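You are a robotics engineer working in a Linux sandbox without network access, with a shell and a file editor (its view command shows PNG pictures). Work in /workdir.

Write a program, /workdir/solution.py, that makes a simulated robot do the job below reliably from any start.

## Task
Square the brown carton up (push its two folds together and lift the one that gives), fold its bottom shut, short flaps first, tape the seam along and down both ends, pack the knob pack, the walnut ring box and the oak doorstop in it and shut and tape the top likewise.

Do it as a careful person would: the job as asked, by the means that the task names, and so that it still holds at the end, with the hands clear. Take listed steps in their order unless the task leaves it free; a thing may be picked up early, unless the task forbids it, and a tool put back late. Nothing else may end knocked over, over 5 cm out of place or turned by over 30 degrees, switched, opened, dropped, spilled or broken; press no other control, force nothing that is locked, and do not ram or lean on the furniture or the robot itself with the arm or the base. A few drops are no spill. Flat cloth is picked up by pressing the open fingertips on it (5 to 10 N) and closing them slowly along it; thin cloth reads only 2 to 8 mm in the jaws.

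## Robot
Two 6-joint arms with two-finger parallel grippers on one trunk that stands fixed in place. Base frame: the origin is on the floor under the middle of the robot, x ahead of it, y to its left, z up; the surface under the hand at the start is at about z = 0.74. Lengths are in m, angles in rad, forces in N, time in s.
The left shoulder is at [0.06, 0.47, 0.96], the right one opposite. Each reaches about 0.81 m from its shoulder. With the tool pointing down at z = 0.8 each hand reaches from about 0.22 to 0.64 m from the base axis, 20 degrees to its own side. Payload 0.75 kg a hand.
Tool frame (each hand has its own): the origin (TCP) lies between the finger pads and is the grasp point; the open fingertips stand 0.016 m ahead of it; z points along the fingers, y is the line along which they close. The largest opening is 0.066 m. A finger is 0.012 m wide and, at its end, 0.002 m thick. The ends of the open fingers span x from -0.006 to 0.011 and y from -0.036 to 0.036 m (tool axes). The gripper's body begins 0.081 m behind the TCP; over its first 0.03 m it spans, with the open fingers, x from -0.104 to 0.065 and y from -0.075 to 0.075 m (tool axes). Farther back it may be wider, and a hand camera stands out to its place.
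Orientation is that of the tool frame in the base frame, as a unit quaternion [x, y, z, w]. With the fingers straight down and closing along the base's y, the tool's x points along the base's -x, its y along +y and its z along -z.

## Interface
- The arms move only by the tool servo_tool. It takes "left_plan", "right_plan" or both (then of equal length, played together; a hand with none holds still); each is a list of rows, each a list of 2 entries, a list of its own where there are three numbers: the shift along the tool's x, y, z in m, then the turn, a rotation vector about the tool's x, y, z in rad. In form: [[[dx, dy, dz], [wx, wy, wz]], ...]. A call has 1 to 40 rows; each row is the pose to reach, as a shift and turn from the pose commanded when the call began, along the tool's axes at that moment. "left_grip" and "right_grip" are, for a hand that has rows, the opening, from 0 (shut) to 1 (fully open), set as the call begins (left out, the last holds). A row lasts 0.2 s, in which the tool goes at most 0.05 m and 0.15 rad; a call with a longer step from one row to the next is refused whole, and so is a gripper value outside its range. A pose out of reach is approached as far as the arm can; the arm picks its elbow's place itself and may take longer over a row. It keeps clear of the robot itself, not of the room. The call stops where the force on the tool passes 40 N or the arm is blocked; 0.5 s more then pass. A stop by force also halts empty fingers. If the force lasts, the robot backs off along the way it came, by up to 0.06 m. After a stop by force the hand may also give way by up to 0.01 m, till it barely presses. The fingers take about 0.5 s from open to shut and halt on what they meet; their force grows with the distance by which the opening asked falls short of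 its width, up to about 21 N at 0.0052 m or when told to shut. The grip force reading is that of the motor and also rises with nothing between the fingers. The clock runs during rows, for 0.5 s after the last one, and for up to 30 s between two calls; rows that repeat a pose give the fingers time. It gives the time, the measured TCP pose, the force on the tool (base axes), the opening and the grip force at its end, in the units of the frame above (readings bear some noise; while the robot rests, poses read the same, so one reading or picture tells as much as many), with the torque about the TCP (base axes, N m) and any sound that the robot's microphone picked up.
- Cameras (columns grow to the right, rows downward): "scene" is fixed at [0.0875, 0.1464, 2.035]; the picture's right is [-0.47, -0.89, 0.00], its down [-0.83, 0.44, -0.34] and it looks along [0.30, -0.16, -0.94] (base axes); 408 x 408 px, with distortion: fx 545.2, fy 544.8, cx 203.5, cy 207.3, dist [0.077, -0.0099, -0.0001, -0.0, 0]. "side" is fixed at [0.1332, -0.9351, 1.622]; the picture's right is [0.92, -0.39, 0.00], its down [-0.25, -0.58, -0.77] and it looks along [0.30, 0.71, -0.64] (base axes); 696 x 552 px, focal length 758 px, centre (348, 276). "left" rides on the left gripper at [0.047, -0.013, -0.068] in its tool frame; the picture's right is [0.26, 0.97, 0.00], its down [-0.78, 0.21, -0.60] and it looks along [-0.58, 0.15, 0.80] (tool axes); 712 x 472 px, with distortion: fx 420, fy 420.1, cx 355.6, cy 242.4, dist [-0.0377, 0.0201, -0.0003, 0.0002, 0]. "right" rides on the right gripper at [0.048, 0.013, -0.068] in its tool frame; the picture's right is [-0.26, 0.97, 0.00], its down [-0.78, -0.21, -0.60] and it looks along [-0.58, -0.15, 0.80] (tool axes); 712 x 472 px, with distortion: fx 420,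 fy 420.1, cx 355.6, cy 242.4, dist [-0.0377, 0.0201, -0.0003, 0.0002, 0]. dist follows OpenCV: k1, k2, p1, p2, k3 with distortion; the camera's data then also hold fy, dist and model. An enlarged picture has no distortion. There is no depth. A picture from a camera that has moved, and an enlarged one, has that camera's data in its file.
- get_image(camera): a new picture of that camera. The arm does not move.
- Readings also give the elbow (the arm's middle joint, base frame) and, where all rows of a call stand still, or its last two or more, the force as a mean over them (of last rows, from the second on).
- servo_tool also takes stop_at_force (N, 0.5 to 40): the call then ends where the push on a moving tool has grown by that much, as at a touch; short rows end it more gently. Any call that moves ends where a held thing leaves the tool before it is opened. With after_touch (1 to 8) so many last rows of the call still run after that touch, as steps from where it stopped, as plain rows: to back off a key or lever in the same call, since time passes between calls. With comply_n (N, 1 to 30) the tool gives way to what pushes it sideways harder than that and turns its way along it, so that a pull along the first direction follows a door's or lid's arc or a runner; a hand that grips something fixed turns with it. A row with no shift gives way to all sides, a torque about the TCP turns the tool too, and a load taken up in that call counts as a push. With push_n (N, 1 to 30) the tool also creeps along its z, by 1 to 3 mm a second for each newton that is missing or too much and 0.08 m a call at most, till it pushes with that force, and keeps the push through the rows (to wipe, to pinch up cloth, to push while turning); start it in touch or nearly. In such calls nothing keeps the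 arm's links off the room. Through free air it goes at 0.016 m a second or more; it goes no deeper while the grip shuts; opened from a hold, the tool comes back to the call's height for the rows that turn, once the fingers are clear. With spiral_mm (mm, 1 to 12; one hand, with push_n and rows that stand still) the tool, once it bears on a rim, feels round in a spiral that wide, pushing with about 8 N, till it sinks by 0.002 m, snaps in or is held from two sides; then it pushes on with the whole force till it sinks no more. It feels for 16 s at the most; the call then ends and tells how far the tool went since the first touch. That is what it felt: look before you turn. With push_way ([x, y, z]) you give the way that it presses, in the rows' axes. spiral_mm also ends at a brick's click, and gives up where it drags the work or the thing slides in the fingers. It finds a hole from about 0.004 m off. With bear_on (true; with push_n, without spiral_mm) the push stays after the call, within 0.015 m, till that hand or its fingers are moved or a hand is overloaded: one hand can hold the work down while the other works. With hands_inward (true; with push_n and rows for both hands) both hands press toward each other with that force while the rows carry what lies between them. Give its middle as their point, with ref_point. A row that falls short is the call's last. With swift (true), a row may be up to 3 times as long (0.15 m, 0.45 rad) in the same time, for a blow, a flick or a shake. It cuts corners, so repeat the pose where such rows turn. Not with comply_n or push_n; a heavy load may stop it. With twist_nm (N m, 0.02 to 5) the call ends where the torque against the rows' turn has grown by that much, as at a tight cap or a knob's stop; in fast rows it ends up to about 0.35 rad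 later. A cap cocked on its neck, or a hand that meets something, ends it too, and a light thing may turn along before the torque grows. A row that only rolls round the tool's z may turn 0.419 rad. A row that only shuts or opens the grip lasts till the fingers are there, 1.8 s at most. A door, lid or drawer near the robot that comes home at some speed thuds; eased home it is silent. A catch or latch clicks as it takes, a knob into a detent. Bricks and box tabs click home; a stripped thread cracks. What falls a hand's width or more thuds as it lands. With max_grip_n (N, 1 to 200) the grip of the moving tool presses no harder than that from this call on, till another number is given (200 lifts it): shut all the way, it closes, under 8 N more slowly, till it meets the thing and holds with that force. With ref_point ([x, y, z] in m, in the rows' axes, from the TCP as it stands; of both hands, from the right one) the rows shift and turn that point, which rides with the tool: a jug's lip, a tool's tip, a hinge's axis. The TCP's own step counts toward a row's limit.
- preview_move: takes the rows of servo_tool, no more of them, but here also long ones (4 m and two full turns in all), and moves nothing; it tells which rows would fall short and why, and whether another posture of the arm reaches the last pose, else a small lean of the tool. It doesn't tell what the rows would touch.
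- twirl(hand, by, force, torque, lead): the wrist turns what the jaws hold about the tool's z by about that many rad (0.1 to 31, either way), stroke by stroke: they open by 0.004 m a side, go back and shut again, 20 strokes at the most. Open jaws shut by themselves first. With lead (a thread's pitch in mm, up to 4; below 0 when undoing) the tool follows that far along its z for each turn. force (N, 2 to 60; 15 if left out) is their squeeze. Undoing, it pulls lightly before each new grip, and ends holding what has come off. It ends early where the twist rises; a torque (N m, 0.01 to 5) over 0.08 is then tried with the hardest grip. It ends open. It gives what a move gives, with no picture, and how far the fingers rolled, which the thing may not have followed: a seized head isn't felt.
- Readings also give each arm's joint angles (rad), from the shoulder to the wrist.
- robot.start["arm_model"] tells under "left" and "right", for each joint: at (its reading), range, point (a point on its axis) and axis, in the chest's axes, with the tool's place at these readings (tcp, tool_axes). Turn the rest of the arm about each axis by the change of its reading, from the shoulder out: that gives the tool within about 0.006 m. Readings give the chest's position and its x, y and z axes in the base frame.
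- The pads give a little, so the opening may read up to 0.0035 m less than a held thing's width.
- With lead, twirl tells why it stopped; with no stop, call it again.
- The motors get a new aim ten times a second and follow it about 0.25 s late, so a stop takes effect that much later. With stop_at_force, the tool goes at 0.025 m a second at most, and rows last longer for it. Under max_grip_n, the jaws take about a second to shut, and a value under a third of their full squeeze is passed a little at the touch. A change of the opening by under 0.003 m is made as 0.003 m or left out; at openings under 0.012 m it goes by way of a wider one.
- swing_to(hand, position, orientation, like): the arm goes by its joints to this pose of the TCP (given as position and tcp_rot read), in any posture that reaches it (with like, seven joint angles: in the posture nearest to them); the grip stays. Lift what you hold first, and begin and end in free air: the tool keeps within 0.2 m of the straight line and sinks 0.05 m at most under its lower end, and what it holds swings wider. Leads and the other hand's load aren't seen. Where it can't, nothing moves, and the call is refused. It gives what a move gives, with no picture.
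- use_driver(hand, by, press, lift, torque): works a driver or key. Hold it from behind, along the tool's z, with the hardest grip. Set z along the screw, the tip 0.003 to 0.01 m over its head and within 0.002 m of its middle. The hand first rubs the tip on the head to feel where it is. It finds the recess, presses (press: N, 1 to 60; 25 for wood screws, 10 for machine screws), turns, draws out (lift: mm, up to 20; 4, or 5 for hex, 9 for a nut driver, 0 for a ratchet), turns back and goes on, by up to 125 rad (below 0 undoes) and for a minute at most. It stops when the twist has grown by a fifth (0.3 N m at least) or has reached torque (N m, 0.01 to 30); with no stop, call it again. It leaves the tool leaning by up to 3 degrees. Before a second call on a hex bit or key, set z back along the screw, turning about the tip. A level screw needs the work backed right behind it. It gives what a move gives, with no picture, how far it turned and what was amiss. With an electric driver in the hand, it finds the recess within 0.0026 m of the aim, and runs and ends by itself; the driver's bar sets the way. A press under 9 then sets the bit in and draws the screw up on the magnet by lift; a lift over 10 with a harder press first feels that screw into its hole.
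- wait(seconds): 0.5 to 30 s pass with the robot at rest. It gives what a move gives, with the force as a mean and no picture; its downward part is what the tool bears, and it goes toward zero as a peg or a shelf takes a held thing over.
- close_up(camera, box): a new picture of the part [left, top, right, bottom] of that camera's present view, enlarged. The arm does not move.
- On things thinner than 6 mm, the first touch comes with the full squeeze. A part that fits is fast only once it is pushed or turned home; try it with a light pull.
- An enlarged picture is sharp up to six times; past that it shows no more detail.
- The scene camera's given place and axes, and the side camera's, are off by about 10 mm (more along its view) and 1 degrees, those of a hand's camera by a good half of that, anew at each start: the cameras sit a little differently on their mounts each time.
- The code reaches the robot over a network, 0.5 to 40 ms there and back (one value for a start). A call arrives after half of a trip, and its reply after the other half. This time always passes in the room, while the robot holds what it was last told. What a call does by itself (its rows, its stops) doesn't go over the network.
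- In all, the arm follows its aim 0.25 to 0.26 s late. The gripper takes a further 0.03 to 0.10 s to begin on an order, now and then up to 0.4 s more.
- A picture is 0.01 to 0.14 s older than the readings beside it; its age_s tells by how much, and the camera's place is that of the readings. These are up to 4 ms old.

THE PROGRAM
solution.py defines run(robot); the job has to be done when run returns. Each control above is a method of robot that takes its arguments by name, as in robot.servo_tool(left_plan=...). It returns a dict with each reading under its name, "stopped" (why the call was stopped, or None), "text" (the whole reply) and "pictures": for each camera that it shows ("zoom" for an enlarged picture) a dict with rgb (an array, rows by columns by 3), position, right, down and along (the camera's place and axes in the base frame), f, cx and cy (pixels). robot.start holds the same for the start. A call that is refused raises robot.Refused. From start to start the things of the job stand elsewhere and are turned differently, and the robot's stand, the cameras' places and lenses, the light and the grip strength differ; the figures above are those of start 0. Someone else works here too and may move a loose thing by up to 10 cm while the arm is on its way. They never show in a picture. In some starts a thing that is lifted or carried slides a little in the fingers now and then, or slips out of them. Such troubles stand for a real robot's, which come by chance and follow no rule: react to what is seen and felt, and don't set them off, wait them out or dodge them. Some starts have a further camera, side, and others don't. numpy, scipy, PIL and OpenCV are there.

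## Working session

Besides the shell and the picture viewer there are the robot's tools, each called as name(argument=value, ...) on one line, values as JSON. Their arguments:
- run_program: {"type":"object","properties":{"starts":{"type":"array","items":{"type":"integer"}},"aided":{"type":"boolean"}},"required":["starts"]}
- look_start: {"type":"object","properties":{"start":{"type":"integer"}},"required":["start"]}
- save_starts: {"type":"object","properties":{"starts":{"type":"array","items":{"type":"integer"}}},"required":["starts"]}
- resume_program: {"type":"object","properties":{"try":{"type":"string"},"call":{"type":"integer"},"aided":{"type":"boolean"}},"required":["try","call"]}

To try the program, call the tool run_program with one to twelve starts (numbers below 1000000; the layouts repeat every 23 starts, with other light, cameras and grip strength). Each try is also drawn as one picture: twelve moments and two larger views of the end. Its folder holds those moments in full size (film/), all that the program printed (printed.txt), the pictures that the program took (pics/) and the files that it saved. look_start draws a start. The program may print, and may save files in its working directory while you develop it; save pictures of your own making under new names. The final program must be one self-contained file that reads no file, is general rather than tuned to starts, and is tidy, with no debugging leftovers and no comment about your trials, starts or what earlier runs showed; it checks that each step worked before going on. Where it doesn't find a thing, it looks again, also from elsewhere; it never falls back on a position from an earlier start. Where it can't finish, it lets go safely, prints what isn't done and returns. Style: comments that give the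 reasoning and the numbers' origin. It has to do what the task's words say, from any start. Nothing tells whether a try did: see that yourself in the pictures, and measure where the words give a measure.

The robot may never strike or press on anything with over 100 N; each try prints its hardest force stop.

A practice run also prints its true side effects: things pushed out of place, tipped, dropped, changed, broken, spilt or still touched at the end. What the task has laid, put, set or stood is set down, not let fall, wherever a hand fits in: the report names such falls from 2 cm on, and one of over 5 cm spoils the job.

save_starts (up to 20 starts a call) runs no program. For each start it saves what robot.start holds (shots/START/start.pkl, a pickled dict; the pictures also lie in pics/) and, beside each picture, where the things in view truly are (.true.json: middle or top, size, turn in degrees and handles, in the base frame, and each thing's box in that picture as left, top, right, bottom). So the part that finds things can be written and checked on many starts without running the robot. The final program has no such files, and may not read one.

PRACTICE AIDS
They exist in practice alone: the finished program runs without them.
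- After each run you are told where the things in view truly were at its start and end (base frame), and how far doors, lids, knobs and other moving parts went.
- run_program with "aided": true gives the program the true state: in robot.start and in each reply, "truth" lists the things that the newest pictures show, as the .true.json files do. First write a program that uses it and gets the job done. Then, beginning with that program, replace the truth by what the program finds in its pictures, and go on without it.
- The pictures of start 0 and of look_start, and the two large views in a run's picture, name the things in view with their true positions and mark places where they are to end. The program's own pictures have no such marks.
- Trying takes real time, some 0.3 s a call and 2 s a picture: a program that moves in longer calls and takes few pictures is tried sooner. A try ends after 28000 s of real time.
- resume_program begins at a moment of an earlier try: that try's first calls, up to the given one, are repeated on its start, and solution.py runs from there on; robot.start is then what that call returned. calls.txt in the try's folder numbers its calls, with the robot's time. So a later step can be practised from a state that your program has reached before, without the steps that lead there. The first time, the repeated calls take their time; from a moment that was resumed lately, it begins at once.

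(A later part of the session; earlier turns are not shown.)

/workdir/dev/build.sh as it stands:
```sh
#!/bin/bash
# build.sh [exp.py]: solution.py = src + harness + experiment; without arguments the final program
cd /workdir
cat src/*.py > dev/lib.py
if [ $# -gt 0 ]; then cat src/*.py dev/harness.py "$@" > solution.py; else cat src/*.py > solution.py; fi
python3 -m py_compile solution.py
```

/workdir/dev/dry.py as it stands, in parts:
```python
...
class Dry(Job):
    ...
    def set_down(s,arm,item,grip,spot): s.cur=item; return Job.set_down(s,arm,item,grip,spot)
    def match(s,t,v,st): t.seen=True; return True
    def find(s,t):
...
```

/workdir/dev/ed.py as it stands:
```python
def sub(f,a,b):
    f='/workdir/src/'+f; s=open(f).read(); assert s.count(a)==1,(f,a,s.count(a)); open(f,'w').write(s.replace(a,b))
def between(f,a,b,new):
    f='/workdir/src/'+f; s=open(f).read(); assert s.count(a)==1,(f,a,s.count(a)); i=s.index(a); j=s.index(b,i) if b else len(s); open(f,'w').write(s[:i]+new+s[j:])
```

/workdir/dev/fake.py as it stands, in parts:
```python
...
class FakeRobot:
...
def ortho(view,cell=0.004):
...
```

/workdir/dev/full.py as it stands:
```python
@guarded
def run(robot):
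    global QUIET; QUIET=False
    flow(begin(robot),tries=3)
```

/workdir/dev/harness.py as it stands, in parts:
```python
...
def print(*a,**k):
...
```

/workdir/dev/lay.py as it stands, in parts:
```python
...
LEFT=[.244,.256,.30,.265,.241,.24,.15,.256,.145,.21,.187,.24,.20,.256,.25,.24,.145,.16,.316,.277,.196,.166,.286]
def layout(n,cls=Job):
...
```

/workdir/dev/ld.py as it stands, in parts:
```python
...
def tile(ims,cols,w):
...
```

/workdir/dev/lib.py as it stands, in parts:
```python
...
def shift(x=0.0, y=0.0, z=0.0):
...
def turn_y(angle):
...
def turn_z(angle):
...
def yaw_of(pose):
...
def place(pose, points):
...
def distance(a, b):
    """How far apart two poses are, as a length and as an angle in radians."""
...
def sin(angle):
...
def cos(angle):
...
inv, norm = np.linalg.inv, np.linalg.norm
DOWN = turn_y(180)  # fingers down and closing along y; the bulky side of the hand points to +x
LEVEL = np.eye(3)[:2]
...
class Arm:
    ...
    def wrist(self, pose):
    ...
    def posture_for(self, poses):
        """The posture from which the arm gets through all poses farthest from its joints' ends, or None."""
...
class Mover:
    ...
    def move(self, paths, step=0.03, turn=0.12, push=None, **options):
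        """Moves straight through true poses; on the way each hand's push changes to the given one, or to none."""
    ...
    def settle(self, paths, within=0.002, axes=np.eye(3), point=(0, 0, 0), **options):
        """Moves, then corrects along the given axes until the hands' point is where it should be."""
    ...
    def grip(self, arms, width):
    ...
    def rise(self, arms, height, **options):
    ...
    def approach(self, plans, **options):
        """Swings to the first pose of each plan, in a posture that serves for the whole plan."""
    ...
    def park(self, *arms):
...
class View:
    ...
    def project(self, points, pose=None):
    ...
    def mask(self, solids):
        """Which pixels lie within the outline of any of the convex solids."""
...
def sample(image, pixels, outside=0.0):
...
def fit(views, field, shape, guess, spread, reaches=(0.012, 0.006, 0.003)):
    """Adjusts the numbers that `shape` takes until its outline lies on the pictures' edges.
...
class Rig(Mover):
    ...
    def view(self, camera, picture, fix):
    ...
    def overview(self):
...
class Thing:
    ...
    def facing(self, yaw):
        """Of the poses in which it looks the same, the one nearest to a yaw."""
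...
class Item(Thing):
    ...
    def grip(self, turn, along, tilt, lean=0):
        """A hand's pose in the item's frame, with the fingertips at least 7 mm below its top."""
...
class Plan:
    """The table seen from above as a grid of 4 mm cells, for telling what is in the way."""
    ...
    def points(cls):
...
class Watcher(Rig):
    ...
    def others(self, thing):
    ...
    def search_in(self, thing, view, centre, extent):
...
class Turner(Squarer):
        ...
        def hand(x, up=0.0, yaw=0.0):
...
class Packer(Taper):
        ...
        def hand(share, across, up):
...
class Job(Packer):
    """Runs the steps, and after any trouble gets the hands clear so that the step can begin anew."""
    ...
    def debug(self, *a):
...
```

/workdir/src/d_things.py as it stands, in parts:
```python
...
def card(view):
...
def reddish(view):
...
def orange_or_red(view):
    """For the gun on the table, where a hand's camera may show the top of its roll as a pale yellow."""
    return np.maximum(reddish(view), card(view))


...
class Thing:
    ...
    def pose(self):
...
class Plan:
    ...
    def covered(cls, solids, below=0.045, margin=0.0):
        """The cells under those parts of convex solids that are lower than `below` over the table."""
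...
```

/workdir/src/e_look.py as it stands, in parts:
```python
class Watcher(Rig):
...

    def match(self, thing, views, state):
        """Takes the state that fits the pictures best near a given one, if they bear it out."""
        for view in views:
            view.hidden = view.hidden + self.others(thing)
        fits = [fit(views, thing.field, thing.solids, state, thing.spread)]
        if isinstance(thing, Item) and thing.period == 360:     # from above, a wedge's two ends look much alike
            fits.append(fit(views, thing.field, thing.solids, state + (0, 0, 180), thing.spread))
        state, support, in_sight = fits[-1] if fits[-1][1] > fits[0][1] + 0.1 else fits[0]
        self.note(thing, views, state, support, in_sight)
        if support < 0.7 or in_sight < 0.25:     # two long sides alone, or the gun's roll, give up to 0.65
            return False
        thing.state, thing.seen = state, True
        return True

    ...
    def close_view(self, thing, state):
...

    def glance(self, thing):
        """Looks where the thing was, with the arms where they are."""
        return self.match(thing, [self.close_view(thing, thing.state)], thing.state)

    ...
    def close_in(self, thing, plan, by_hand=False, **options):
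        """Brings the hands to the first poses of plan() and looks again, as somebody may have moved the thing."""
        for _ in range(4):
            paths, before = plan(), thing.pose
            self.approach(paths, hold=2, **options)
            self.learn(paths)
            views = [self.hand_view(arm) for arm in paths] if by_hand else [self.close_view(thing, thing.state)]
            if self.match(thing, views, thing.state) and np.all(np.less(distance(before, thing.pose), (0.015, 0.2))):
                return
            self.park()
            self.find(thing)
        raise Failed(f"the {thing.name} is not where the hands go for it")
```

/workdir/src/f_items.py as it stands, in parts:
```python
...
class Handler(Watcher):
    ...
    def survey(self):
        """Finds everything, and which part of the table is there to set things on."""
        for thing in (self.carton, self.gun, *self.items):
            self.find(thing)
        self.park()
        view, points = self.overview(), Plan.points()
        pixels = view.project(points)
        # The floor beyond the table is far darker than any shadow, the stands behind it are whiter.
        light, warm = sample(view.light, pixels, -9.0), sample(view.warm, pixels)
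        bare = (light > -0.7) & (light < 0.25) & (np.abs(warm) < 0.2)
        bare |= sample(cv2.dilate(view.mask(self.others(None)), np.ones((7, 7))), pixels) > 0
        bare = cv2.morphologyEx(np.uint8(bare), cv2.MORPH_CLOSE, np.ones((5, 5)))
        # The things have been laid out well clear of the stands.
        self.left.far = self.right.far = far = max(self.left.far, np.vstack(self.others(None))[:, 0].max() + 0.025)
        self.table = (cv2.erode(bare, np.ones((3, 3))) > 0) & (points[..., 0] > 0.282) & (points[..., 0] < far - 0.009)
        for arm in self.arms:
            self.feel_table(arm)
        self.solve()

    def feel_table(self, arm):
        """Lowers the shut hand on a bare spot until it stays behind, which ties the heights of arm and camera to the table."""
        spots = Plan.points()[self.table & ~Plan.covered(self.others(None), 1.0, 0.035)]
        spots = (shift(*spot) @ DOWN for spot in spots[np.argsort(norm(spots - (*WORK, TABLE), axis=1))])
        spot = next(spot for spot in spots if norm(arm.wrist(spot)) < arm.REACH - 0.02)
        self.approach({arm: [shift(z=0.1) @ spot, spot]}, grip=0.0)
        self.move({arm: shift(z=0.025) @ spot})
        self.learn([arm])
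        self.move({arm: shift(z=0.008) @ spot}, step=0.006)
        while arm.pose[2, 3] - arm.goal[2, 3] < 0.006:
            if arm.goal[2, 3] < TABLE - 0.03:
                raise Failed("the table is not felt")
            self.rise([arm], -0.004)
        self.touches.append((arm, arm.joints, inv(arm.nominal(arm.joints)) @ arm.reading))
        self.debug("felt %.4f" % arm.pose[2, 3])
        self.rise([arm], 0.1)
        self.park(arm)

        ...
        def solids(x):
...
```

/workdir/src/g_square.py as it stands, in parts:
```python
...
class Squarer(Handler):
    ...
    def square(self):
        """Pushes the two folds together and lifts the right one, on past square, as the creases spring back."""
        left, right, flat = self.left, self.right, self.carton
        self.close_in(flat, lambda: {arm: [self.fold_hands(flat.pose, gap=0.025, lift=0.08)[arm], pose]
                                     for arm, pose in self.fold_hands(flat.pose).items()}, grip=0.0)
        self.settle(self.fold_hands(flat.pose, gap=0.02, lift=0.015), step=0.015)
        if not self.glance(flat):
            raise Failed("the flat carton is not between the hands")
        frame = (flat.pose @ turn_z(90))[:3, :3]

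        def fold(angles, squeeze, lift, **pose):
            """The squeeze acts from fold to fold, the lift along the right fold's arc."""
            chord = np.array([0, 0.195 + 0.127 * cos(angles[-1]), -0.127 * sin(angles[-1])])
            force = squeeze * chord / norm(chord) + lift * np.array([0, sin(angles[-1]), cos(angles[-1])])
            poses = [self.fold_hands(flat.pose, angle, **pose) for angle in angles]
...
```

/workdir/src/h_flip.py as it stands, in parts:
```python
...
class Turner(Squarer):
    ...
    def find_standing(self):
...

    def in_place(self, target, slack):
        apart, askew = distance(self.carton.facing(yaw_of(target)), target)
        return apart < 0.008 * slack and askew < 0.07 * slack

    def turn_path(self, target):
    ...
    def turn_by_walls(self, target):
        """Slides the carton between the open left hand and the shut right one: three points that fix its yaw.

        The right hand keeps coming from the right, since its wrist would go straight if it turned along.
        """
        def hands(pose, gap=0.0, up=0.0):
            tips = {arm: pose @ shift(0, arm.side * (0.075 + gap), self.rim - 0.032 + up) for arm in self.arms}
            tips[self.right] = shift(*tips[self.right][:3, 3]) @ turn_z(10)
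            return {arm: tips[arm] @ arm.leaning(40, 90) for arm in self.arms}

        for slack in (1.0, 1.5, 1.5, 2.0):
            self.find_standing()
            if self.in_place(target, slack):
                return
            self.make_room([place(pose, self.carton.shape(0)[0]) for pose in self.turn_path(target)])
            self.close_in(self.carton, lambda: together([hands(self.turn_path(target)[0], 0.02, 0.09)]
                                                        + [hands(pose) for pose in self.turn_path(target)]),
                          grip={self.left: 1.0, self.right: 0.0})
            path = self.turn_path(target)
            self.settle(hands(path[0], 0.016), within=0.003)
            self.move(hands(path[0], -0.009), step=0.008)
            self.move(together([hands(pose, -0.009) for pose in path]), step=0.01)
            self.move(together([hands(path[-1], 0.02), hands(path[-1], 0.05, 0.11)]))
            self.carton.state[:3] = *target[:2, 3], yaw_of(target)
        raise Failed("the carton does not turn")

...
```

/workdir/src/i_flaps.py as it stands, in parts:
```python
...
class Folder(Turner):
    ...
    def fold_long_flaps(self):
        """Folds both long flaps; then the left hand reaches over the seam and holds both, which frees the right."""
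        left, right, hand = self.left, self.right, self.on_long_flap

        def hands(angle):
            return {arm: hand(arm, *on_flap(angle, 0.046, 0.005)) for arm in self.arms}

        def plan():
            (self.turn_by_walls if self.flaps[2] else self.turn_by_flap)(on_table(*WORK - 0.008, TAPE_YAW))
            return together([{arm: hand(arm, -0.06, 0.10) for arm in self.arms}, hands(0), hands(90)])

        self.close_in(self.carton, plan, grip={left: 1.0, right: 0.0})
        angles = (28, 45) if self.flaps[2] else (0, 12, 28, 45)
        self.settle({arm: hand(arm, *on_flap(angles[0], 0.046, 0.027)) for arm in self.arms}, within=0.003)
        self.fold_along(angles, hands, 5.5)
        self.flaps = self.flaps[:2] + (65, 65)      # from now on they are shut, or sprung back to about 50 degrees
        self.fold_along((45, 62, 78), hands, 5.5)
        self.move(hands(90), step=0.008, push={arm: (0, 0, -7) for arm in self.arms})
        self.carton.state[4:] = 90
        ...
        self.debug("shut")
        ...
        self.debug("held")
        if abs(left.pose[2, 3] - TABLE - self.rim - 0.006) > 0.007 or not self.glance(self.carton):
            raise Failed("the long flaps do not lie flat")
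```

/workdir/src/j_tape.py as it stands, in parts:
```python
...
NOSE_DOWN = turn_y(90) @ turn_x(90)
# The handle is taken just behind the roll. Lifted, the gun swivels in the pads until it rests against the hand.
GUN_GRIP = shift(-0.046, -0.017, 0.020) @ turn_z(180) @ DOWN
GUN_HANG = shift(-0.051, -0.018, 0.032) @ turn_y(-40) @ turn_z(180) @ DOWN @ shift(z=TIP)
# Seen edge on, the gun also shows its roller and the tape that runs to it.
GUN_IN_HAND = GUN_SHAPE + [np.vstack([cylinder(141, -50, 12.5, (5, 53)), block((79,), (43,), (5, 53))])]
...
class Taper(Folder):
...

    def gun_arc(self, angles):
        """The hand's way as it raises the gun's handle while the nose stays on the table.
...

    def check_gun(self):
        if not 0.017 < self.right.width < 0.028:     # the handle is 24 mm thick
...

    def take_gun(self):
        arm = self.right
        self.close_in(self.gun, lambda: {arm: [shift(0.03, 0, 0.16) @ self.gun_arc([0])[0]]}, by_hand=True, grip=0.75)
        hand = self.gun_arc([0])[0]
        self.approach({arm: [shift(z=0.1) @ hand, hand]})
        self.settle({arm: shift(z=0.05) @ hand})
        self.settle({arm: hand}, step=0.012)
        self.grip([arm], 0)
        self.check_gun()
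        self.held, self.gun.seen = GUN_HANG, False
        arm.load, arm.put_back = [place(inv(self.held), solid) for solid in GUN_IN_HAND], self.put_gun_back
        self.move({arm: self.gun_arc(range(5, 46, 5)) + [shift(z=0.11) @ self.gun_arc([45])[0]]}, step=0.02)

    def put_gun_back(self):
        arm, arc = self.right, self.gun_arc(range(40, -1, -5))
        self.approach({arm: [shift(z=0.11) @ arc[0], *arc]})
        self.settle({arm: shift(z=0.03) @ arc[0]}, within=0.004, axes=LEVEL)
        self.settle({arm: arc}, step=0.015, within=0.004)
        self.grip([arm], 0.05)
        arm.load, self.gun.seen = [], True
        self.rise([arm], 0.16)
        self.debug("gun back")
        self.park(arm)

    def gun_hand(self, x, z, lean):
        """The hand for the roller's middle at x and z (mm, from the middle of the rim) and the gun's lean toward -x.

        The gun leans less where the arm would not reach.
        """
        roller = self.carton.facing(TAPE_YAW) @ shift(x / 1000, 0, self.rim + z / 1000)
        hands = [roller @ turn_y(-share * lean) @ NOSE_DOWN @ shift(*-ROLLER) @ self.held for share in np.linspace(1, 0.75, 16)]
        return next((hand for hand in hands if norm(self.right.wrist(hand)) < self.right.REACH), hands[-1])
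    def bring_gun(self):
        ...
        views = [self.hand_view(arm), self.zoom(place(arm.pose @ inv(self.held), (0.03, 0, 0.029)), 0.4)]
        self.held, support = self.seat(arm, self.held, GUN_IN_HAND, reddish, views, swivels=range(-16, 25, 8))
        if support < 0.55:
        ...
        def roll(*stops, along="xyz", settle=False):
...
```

```bash
cd /workdir/dev; python3 - <<'E'
from ed import *
between('j_tape.py','    def gun_arc(self','    def check_gun','''    def gun_arc(self, *stages):
        """The hand's way while the gun's nose stays on the table; a stage is the gun's slope and the hand's tilt.

        The wrist's roll has a gap of 12 degrees just about here; if need be the gun is taken and left that much askew.
        """
        def arc(stages, askew):
            return [self.gun.pose @ shift(0.2 * (1 - cos(slope)), 0, 0.2 * sin(slope)) @ GUN_PIVOT @ turn_y(tilt)
                    @ turn_z(180 - askew) @ DOWN @ shift(z=0.008) for slope, tilt in stages]

        askew = next((askew for askew in (0, 3, -3, 6, -6, 9, -9, 12, -12) if self.right.posture_for(
            arc([(0, 0), (45, 10)], askew - 2.5) + arc([(45, 10), (0, 0)], askew + 2.5)) is not None), 0)
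        return arc([stages[0], *(stage for a, b in itertools.pairwise(stages) for stage in np.linspace(a, b, 9)[1:])], askew)

''')
between('j_tape.py','    def take_gun(self','    def gun_hand','''    def take_gun(self):
        """Takes the gun so that it sits at about 38 degrees to the hand, at which the arm gets it round both ends.

        Its weight swivels it in the pads until it slopes by 20 to 60 degrees, as their friction has it. So the
        hand tilts back while the gun still lies flat enough to swivel, and then stands it up steeply on its nose.
        """
        arm = self.right
        self.close_in(self.gun, lambda: {arm: [shift(0.03, 0, 0.16) @ self.gun_arc((0, 0))[0]]}, by_hand=True, grip=0.75)
        hand, *path = self.gun_arc((0, 0), (20, -18), (62, 24))
        self.approach({arm: [shift(z=0.1) @ hand, hand, *path[:12]]})
        self.settle({arm: shift(z=0.05) @ hand})
        self.settle({arm: hand}, step=0.012)
        self.grip([arm], 0)
        self.check_gun()
        self.held, self.gun.seen = GUN_HANG, False
        arm.load, arm.put_back = [place(inv(self.held), solid) for solid in GUN_IN_HAND], self.put_gun_back
        path = [pose for pose in path if norm(arm.wrist(pose)) < arm.REACH - 0.01]
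        self.move({arm: [*path, shift(-0.06, 0, 0.08) @ path[-1]]}, step=0.02)

    def put_gun_back(self):
        arm, arc = self.right, self.gun_arc((40, 0), (0, 0))
        self.approach({arm: [shift(z=0.11) @ arc[0], *arc]})
        self.settle({arm: shift(z=0.03) @ arc[0]}, within=0.004, axes=LEVEL)
        self.settle({arm: arc}, step=0.015, within=0.004)
        self.grip([arm], 0.05)
        arm.load, self.gun.seen = [], True
        self.rise([arm], 0.16)
        self.debug("gun back")
        self.park(arm)

''')
sub('j_tape.py','''# The handle is taken just behind the roll. Lifted, the gun swivels in the pads until it rests against the hand.
GUN_GRIP = shift(-0.046, -0.017, 0.020) @ turn_z(180) @ DOWN
GUN_HANG = shift(-0.051, -0.018, 0.032) @ turn_y(-40)''','''# The handle is taken just behind the roll. The gun swivels in the pads there, and slides on by some millimetres.
GUN_PIVOT = shift(-0.046, -0.017, 0.028)
GUN_HANG = shift(-0.053, -0.018, 0.032) @ turn_y(-40)''')
sub('j_tape.py','swivels=range(-16, 25, 8)','swivels=range(-16, 17, 8)')
sub('e_look.py','''    def match(self, thing, views, state):
        """Takes the state that fits the pictures best near a given one, if they bear it out."""''','''    def match(self, thing, views, state, glimpse=False):
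        """Takes the state that fits the pictures best near a given one, if they bear it out.

        If a glimpse will do, a thing that the arms hide almost wholly keeps its state unless what shows of it disagrees.
        """''')
sub('e_look.py','''        if support < 0.7 or in_sight < 0.25:     # two long sides alone, or the gun's roll, give up to 0.65
            return False
''','''        if in_sight < 0.25:
            return glimpse and (in_sight < 0.04 or support > 0.7 and norm(state[:2] - thing.state[:2]) < 0.01)
        if support < 0.7:     # two long sides alone, or the gun's roll, give up to 0.65
            return False
''')
sub('e_look.py','''            if self.match(thing, views, thing.state) and np.all(np.less(distance(before, thing.pose), (0.015, 0.2))):''','''            if (self.match(thing, views, thing.state, glimpse=not by_hand)
                    and np.all(np.less(distance(before, thing.pose), (0.015, 0.2)))):''')
sub('e_look.py','''self.match(thing, [self.close_view(thing, thing.state)], thing.state)''','''self.match(thing, [self.close_view(thing, thing.state)], thing.state, glimpse)''')
sub('e_look.py','def glance(self, thing):','def glance(self, thing, glimpse=False):')
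sub('i_flaps.py','not self.glance(self.carton):','not self.glance(self.carton, glimpse=True):')
sub('g_square.py','not self.glance(flat):','not self.glance(flat, glimpse=True):')
E
cat ld.py; ls ../shots | tr '\n' ' '
```

```text
import sys,pickle,glob,time; sys.path.insert(0,'/workdir/dev')
import lib; from lib import *
sys.modules['<run_path>']=lib
np.set_printoptions(precision=3, suppress=True, linewidth=200)
def load(p): return pickle.load(open(sorted(glob.glob('/workdir/runs/'+p))[-1],'rb'))
def tile(ims,cols,w):
    ims=[cv2.resize(np.uint8(np.clip(i,0,255)),(w,int(w*ims[0].shape[0]/ims[0].shape[1])),interpolation=cv2.INTER_AREA) for i in ims]
    ims+=[ims[0]*0]*(-len(ims)%cols)
    cv2.imwrite('/workdir/dev/m.png',np.vstack([np.hstack(ims[i:i+cols]) for i in range(0,len(ims),cols)])[...,::-1])
def draw(view,solids,found=(),k=1,col=(0,255,0),im=None):
    im=cv2.resize(view.rgb,None,fx=k,fy=k,interpolation=cv2.INTER_CUBIC).clip(0,255).astype(np.uint8) if im is None else im
    for s in solids: cv2.polylines(im,[cv2.convexHull(np.int32(((view.project(s)+.5)*k-.5)*16))],True,col,1,cv2.LINE_AA,4)
    for p in found: cv2.circle(im,tuple(np.int32((p+.5)*k)),1,(255,0,0),-1)
    return im
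import json
def picture(path):
    path=sorted(glob.glob('/workdir/runs/'+path))[-1]
    d=json.load(open(path[:-4]+'.json')); d['rgb']=cv2.imread(path)[...,::-1]; return d
def campose(p):
    P=shift(*p['position']); P[:3,:3]=Rotation.from_matrix(np.column_stack([p['right'],p['down'],p['along']])).as_matrix(); return P
def recon(g,arm,run,pic,start):
    """sets the arm to where it was when its hand picture was taken; returns the view"""
    S=pickle.load(open(f'/workdir/shots/{start}/start.pkl','rb')); a0=Arm(arm.name,S)
    mount=inv(a0.reading)@campose(S['pictures'][arm.name]); p=picture(f'{run}/pics/{pic}_{arm.name}.png')
    arm.reading=campose(p)@inv(mount); sol=a0.solutions(arm.reading)
    arm.joints=min(sol,key=lambda q:np.abs(q[3])+10*np.any((q<a0.limits[:,0]-.03)|(q>a0.limits[:,1]+.03)))
    class R: get_image=staticmethod(lambda camera:{'pictures':{camera:p}})
    g.robot=R; return g.hand_view(arm)
0 1 10 11 12 13 14 15 16 17 18 19 2 20 21 22 3 4 5 6 7 8 9 
```

save_starts(starts=[23,24,25,26,27,28,29,30,31,32,33,34,35,36,37,38,39,40,41,42])

```text
shots/23: start.pkl, pics/000_scene.true.json, pics/000_right.true.json, pics/000_left.true.json, pics/000_side.true.json
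shots/24: start.pkl, pics/000_scene.true.json, pics/000_right.true.json, pics/000_left.true.json, pics/000_side.true.json
shots/25: start.pkl, pics/000_scene.true.json, pics/000_right.true.json, pics/000_left.true.json, pics/000_side.true.json
shots/26: start.pkl, pics/000_scene.true.json, pics/000_right.true.json, pics/000_left.true.json, pics/000_side.true.json
shots/27: start.pkl, pics/000_scene.true.json, pics/000_right.true.json, pics/000_left.true.json, pics/000_side.true.json
shots/28: start.pkl, pics/000_scene.true.json, pics/000_right.true.json, pics/000_left.true.json, pics/000_side.true.json
shots/29: start.pkl, pics/000_scene.true.json, pics/000_right.true.json, pics/000_left.true.json, pics/000_side.true.json
shots/30: start.pkl, pics/000_scene.true.json, pics/000_right.true.json, pics/000_left.true.json, pics/000_side.true.json
shots/31: start.pkl, pics/000_scene.true.json, pics/000_right.true.json, pics/000_left.true.json, pics/000_side.true.json
shots/32: start.pkl, pics/000_scene.true.json, pics/000_right.true.json, pics/000_left.true.json, pics/000_side.true.json
shots/33: start.pkl, pics/000_scene.true.json, pics/000_right.true.json, pics/000_left.true.json, pics/000_side.true.json
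shots/34: start.pkl, pics/000_scene.true.json, pics/000_right.true.json, pics/000_left.true.json, pics/000_side.true.json
shots/35: start.pkl, pics/000_scene.true.json, pics/000_right.true.json, pics/000_left.true.json, pics/000_side.true.json
shots/36: start.pkl, pics/000_scene.true.json, pics/000_right.true.json, pics/000_left.true.json, pics/000_side.true.json
shots/37: start.pkl, pics/000_scene.true.json, pics/000_right.true.json, pics/000_left.true.json, pics/000_side.true.json
shots/38: start.pkl, pics/000_scene.true.json, pics/000_right.true.json, pics/000_left.true.json, pics/000_side.true.json
shots/39: start.pkl, pics/000_scene.true.json, pics/000_right.true.json, pics/000_left.true.json, pics/000_side.true.json
shots/40: start.pkl, pics/000_scene.true.json, pics/000_right.true.json, pics/000_left.true.json, pics/000_side.true.json
shots/41: start.pkl, pics/000_scene.true.json, pics/000_right.true.json, pics/000_left.true.json, pics/000_side.true.json
shots/42: start.pkl, pics/000_scene.true.json, pics/000_right.true.json, pics/000_left.true.json, pics/000_side.true.json
```

```bash
cd /workdir/dev; python3 - <<'E'
from ed import *
between('f_items.py','        self.park()\n        view, points = self.overview()','        # The things have been laid out','''        self.park()
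''')
between('f_items.py','        self.table = (cv2.erode(bare','        for arm in self.arms:\n            self.feel_table','''        x, y, _ = Plan.points().T.swapaxes(1, 2)
        self.table = self.table_top(self.overview()) & (x > 0.282) & (x < far - 0.009) & (y > self.gun.state[1])
''')
sub('f_items.py','''    def feel_table(self, arm):''','''    def table_top(self, view):
        """The cells of the grey surface that runs on from under the things without a sharp edge, as its shadows are soft."""
        pixels = view.project(Plan.points())
        steps = cv2.morphologyEx(np.dstack([view.light, view.warm]), cv2.MORPH_GRADIENT, np.ones((3, 3))).max(2)
        light, warm, step = sample(view.light, pixels, -9.0), sample(view.warm, pixels), sample(steps, pixels)
        things = sample(cv2.dilate(view.mask(self.others(None)), np.ones((11, 11))), pixels) > 0
        bare = (light > -0.7) & (light < 0.25) & (np.abs(warm) < 0.2) & (step < 0.15)
        _, parts = cv2.connectedComponents(cv2.morphologyEx(np.uint8(bare | things), cv2.MORPH_OPEN, np.ones((7, 7))))
        return parts == np.bincount(parts[things & (parts > 0)]).argmax()

    def feel_table(self, arm):''')
E
./build.sh; cat > y4.py <<'E'
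from lay import *
import fake
ims=[]
for n in range(43):
    g=layout(n%23); g2=Job(FakeRobot(n)); g2.carton,g2.gun,g2.items=g.carton,g.gun,g.items
    v=g2.scene; arms=g2.left.solids()+g2.right.solids(); o=g2.others; g2.others=lambda t:o(t)+[s for s in arms if place(inv(v.pose),s)[:,2].min()>.05]
    T=g2.table_top(v); P=Plan.points(); M=sample(cv2.dilate(v.mask(arms),np.ones((11,11))),v.project(P))>0
    T&=(P[...,0]>.282)&(P[...,0]<.62); im=ortho(v).clip(0,255).astype(np.uint8)
    cs,_=cv2.findContours(np.uint8(T),cv2.RETR_LIST,cv2.CHAIN_APPROX_NONE); cv2.drawContours(im,cs,-1,(0,255,0),1)
    F=T&~M; print(n,'%.0f'%((P[F][:,1].max()-LEFT[n%23])*1e3),end=' | ')
    im=np.ascontiguousarray(im.transpose(1,0,2)[::-1,::-1][30:140,15:]); cv2.putText(im,str(n),(250,20),0,0.6,(255,255,0),1); ims.append(im)
tile(ims,5,285)
E
python3 y4.py
```

```text
0 -4 | 1 -24 | 2 -44 | 3 -5 | 4 -5 | 5 24 | 6 74 | 7 -68 | 8 11 | 9 -50 | 10 17 | 11 0 | 12 -16 | 13 -4 | 14 6 | 15 -4 | 16 215 | 17 -8 | 18 116 | 19 -29 | 20 4 | 21 -2 | 22 -178 | 23 4 | 24 0 | 25 -32 | 26 -21 | 27 -57 | 28 8 | 29 174 | 30 -48 | 31 159 | 32 -74 | 33 -7 | 34 -8 | 35 -8 | 36 12 | 37 -18 | 38 12 | 39 15 | 40 -32 | 41 -12 | 42 -25 | 
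```

View /workdir/dev/m.png

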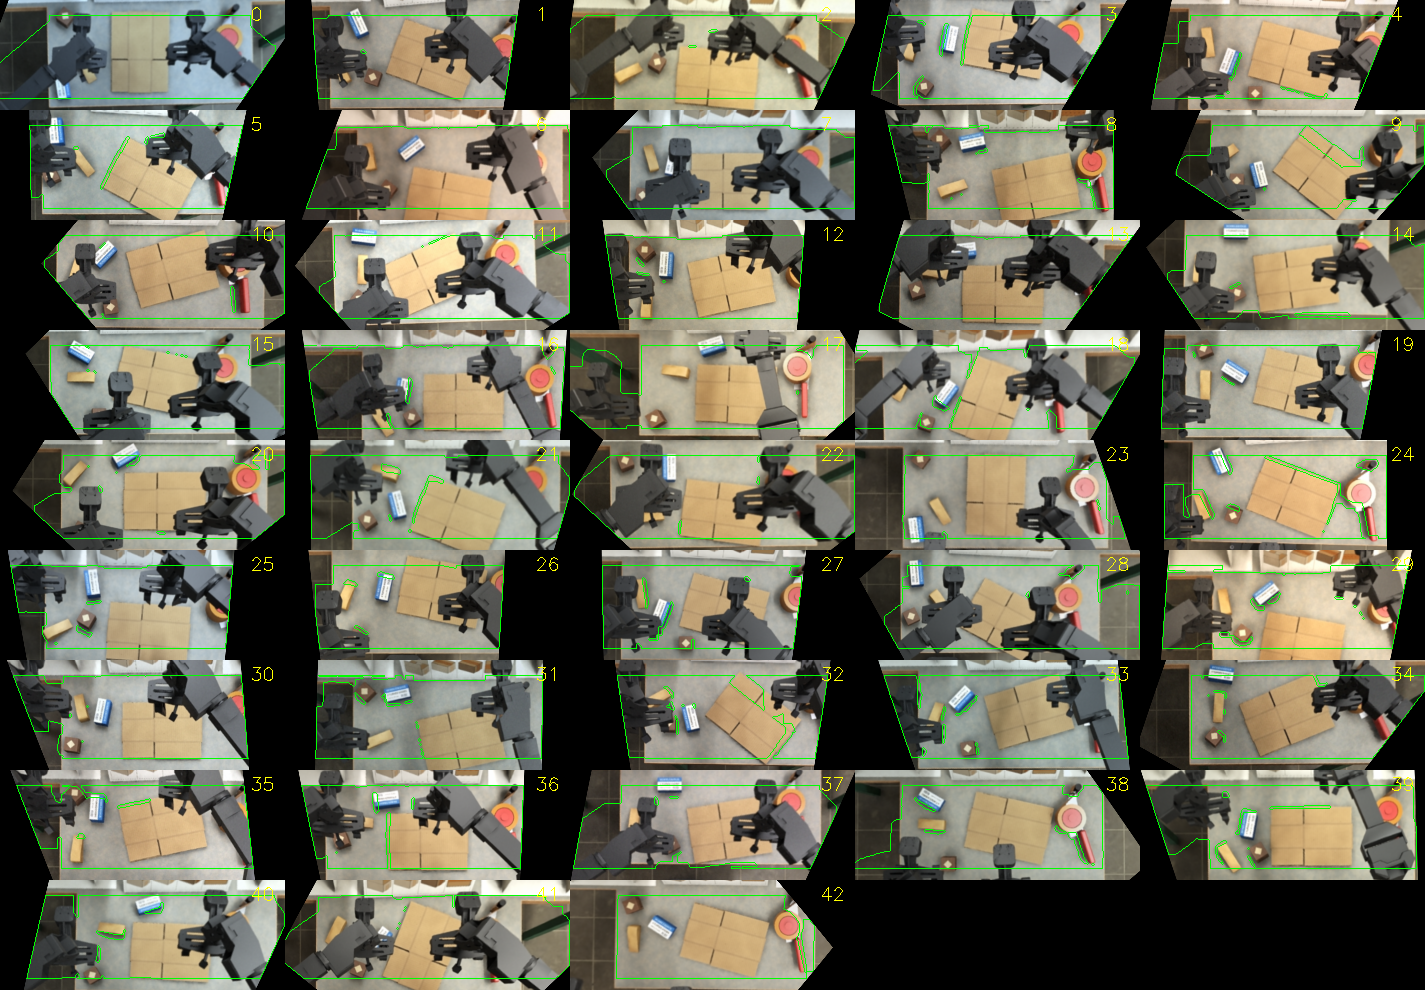

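```bash
cd /workdir/dev; python3 - <<'E'
from ed import *
between('f_items.py','    def table_top(self','    def feel_table','''    def table_top(self, view):
        """The cells of the grey surface that runs on from between the things without a sharp edge; its shadows are soft."""
        points = Plan.points()
        pixels = view.project(points)
        steps = cv2.morphologyEx(np.dstack([view.light, view.warm]), cv2.MORPH_GRADIENT, np.ones((3, 3))).max(2)
        light, warm, step = sample(view.light, pixels, -9.0), sample(view.warm, pixels), sample(steps, pixels)
        bare = (light > -0.7) & (light < 0.25) & (np.abs(warm) < 0.2) & (step < 0.15)
        _, parts = cv2.connectedComponents(cv2.morphologyEx(np.uint8(bare), cv2.MORPH_OPEN, np.ones((7, 7))))
        feet = np.vstack(self.others(None))
        between = Plan.covered([np.array([thing.pose[:3, 3] for thing in (self.carton, self.gun, *self.items)])])
        return Plan.covered([np.vstack([feet, points[np.isin(parts, parts[between]) & (parts > 0)]])], 1.0)

''')
sub('d_things.py','''    """For the gun on the table, where a hand's camera may show the top of its roll as a pale yellow."""
    return np.maximum(reddish(view), card(view))''','''    """For the gun on the table, where the top of its roll may glare a pale yellow or white."""
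    return np.max([reddish(view), card(view), np.clip(view.light - 0.1, 0, 0.3) / 0.25], axis=0)''')
E
./build.sh; cat > y4.py <<'E'
from lay import *
import fake
ims=[]
for n in range(43):
    g=layout(n%23); g2=Job(FakeRobot(n)); g2.carton,g2.gun,g2.items=g.carton,g.gun,g.items
    v=g2.scene; arms=g2.left.solids()+g2.right.solids()
    T=g2.table_top(v); P=Plan.points(); T&=(P[...,0]>.282)&(P[...,0]<.62)
    print(n,'%.0f'%((P[T][:,1].max()-LEFT[n%23])*1e3),end=' | ')
print()
for n in range(43):
    g=layout(n%23); g2=Job(FakeRobot(n)); T=things(n)
    if 'red tape gun' not in T: continue
    v=g2.view('scene',g2.robot.start['pictures']['scene'],np.eye(4)); g2.carton=g.carton; t=g2.gun
    s=g2.search_in(t,v,t.home,t.area); s,sup,vis=fit([v],t.field,t.solids,s,t.spread)
    if vis>.3 or n in(23,24): print(n,np.round((s[:2]-T['red tape gun']['centre'][:2])*1e3).astype(int),'%.0f %.2f %.2f'%(s[2]-T['red tape gun']['yaw'],sup,vis),end=' | ')
E
python3 y4.py
```

```text
0 -4 | 1 -4 | 2 -44 | 3 -5 | 4 -5 | 5 24 | 6 -10 | 7 -64 | 8 -1 | 9 -62 | 10 17 | 11 -48 | 12 -4 | 13 -4 | 14 6 | 15 -4 | 16 -21 | 17 -8 | 18 0 | 19 -25 | 20 0 | 21 -2 | 22 -62 | 23 -4 | 24 -8 | 25 -48 | 26 -21 | 27 -17 | 28 8 | 29 -6 | 30 -68 | 31 15 | 32 -62 | 33 -11 | 34 -8 | 35 -8 | 36 12 | 37 -18 | 38 12 | 39 15 | 40 -32 | 41 -12 | 42 -25 | 
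0 [ 124 -166] -65 0.20 0.73 | 4 [-148  139] -117 0.10 0.56 | 5 [-41 132] -56 0.04 0.60 | 6 [173 231] -26 0.17 0.47 | 8 [-1 38] -71 0.31 0.65 | 9 [ 25 222] -150 0.06 0.94 | 10 [-118  -14] -78 0.09 0.67 | 13 [-28 181] -80 0.00 0.47 | 14 [ 76 129] -97 0.32 0.60 | 15 [53 56] -131 0.34 0.48 | 17 [8 3] -1 0.65 0.83 | 18 [ 168 -166] -28 0.26 0.34 | 23 [  0 -13] 2 0.73 0.61 | 25 [-10 163] -22 0.25 0.54 | 26 [139 125] -104 0.25 0.61 | 29 [191 257] -37 0.15 1.00 | 30 [-34 225] -20 0.00 0.49 | 31 [153 191] -15 0.13 0.84 | 32 [-92 128] -52 0.26 0.70 | 33 [ 56 168] -59 0.08 0.76 | 34 [-153  162] -128 0.03 0.92 | 35 [-109  168] -159 0.06 0.77 | 39 [ 85 275] -97 0.28 0.67 | 40 [  3 219] -170 0.08 0.78 | 41 [ 126 -253] 88 0.33 0.63 | 
```

```bash
cd /workdir/runs; for s in 13 0 4; do echo "# $s"; sed -n '/^== bottom/,/^== over/p' 088_start$s/log.txt | grep -E "see carton|clamped|rolled" | sed -n '1p;3p;$p' | cut -c1-100;  sed -n '/^== bottom/,/^== over/p' 088_start$s/log.txt | grep -E "clamped|rolled" | cut -c1-120; done; grep -E "see carton" 088_start4/log.txt | sed -n '/^5[0-3]/p' | cut -c1-90; sed -n '/^17[0-9]/,/^186/p' 088_start4/log.txt | cut -c1-140 | tail -6;  sed -n '/^773/,/^795/p' 088_start4/log.txt | cut -c1-170 | tail -8; sed -n '/^37[0-9]/,/^388/p' 088_start0/log.txt | cut -c1-140 | tail -5
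```

```text
# 13
448 see carton [351 -58] [-36   3  93  90  77  81] 0.90 1.00 | ([0.312, -0.112], -35.0)
461 see carton [377 -29] [ 1  3 97 90 84 81] 0.87 1.00 | ([0.376, -0.097], 1.0)
481 see carton [385 -28] [ 0 -2  2  1  4  3] 0.90 1.00 | ([0.39, -0.097], 180.0)
475 clamped : 391 -98 854 0 90 W 87.3 bb90 fb90 lb90 rb90 | l -15 -15 0 w24 | r -15 16 0 w23
477 rolled : 398 -98 804 179 91 W 87.3 bb90 fb90 lb90 rb90 | l -18 -16 3 w23 | r -14 14 2 w23
# 0
522 see carton [350 -39] [-32   2  88  90  71  75] 0.92 1.00 | ([0.311, -0.097], -32.0)
536 see carton [370 -28] [-1  1 89 90 90 76] 0.90 1.00 | ([0.365, -0.097], -2.0)
556 see carton [377 -29] [-3 -2  2  3  0  5] 0.91 1.00 | ([0.374, -0.097], 177.0)
550 clamped : 376 -96 854 -3 90 W 88.2 bb90 fb90 lb90 rb90 | l -16 -15 0 w23 | r -10 14 1 w23
552 rolled : 381 -97 801 176 90 W 88.2 bb90 fb90 lb90 rb90 | l -16 -15 4 w22 | r -13 15 5 w23
# 4
425 see carton [363 -44] [-35   3  81  79  57  62] 0.86 1.00 | ([0.325, -0.096], -34.0)
440 see carton [352 -31] [ 1  3 86 87 58 64] 0.80 1.00 | ([0.353, -0.096], 1.0)
538 see carton [361 -27] [ -1  -1   0 -12   2   3] 0.86 1.00 | ([0.367, -0.092], 179.0)
532 clamped : 368 -91 854 0 90 W 87.2 bb90 fb90 lb90 rb90 | l -16 -17 -2 w24 | r -14 13 -1 w24
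534 rolled : 376 -92 802 179 91 W 87.2 bb90 fb90 lb90 rb90 | l -18 -17 5 w24 | r -16 13 2 w23
503 see carton [353 -29] [ 1  2 84 80 57 65] 0.85 1.00 | ([0.354, -0.094], 1.0)
508 see carton [347 -29] [ 1  1 82 66 37 45] 0.80 1.00 | ([0.354, -0.094], 1.0)
518 see carton [354 -29] [ 0  2 83 78 56 64] 0.85 1.00 | ([0.354, -0.094], 1.0)
527 see carton [354 -29] [ 0  2 80 69 53 62] 0.87 1.00 | ([0.354, -0.094], 1.0)
538 see carton [361 -27] [ -1  -1   0 -12   2   3] 0.86 1.00 | ([0.367, -0.092], 179.0)
539 see carton [361 -29] [-1 -3 -1  2  0  4] 0.94 1.00 | ([0.367, -0.092], 179.0)
170 see oak do [509 168] [6] 0.98 1.00 | ([0.51, 0.171], 7.0)
171 see walnut [ 629 -387] [59] 0.94 1.00 | ([0.634, -0.383], -30.0)
175 see carton [ 382 -148] [-94] 0.95 0.93 | 
179 see carton [ 382 -148] [-94] 0.91 0.94 | 
186 STOP stopped in row 2 (right hand): the force on the tool passed its limit at 40 N (the readings are from after the
893 roll [-20  -5   0] : 247 -21 790 140 90 W 87.4 bb90 fb90 lb90 bt89 ft90 lt90 rt90 | l 5 -7 3 w66 | r -8 1 0 w24
894 PLAY row 2 (row 2: joint 4, 6 at its end (1 is at the shoulder); short by 0.003 m and 0.07 rad)
    right 1 20 plan [ 1.0384  0.0391  1.969   1.4607 -0.1544 -1.5101] read [ 0.944  0.063  1.99   2.95   0.045 -3.004]
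894 FAIL shut>seal>lay_tape>roll : row 2 (row 2: joint 4, 6 at its end (1 is at the shoulder); short by 0.003 m and 0.07 rad)
Trouble: row 2 (row 2: joint 4, 6 at its end (1 is at the shoulder); short by 0.003 m and 0.07 rad)
897 FAIL let_go let_go>park>swing the right arm ended in another posture
909 gun back : 255 -12 790 147 90 W None  | l 1 0 2 w66 | r 15 -5 12 w50
NOT DONE top
827 roll [-60 110   0] : 317 -95 790 141 90 W 88.2 bb90 fb90 rb90 bt90 ft90 lt90 rt90 | l 7 6 1 w66 | r -6 -23 11 w22
836 gun back : 317 -95 790 141 90 W 88.2 lb90 ft90 lt90 | l 1 1 5 w66 | r 6 0 13 w50
838 see carton [358 -39] [-38  -2  82  85  75  69] 0.94 1.00 | ([0.317, -0.095], 141.0)
844 tape 1.00 [70. 55.]
== top 844
```

```bash
cd /workdir/dev; python3 - <<'E'
from ed import *
sub('h_flip.py','''    def in_place(self, target, slack):
        apart, askew = distance(self.carton.facing(yaw_of(target)), target)
        return apart < 0.008 * slack and askew < 0.07 * slack
''','''    def in_place(self, target, slack, lengthwise=1.0):
        off = inv(target) @ self.carton.facing(yaw_of(target))
        return np.hypot(off[0, 3] / lengthwise, off[1, 3]) < 0.008 * slack and abs(yaw_of(off)) < 4 * slack
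''')
sub('h_flip.py','''        for slack in (1.0, 1.5, 1.5, 2.0):
            self.find_standing()
            if self.in_place(target, slack):''','''        for slack in (1.0, 1.5, 1.5, 2.0):
            self.find_standing()
            if self.in_place(target, slack, lengthwise=2.0):     # the fingers slip along the walls''')
E
./build.sh; (time OMP_NUM_THREADS=1 python3 dry.py [0] 5 2 3 5 6 14 18 > dry.txt) 2>&1 | grep real; cut -c1-170 dry.txt | head -30; ./build.sh dev/full.py
```

```text
real	0m4.892s
```

```bash
cd /workdir/dev; OMP_NUM_THREADS=1 python3 dry.py [0] 5 2 2>&1 | tail -4
```

```text
           ~~~~~~~~~~~~~~~~~~~~~~~~~~~~~~~~~~~~~~~~~~~~~~~~~~~~~~~^^
    raise self._value
TypeError: Dry.match() got an unexpected keyword argument 'glimpse'
```

```bash
cd /workdir/dev; sed -i 's/def match(s,t,v,st): /def match(s,t,v,st,glimpse=False): /' dry.py; OMP_NUM_THREADS=1 python3 dry.py [0] 5 2 3 5 6 14 18 2>&1 | cut -c1-170 | head -30
```

```text
3 0 5s kow|||
2 0 6s wko|||
5 0 5s oww|||
6 0 5s wko|||
14 0 4s wo|||
18 0 9s wkkok||| 
    x stand set_down>approach>swing 8
```

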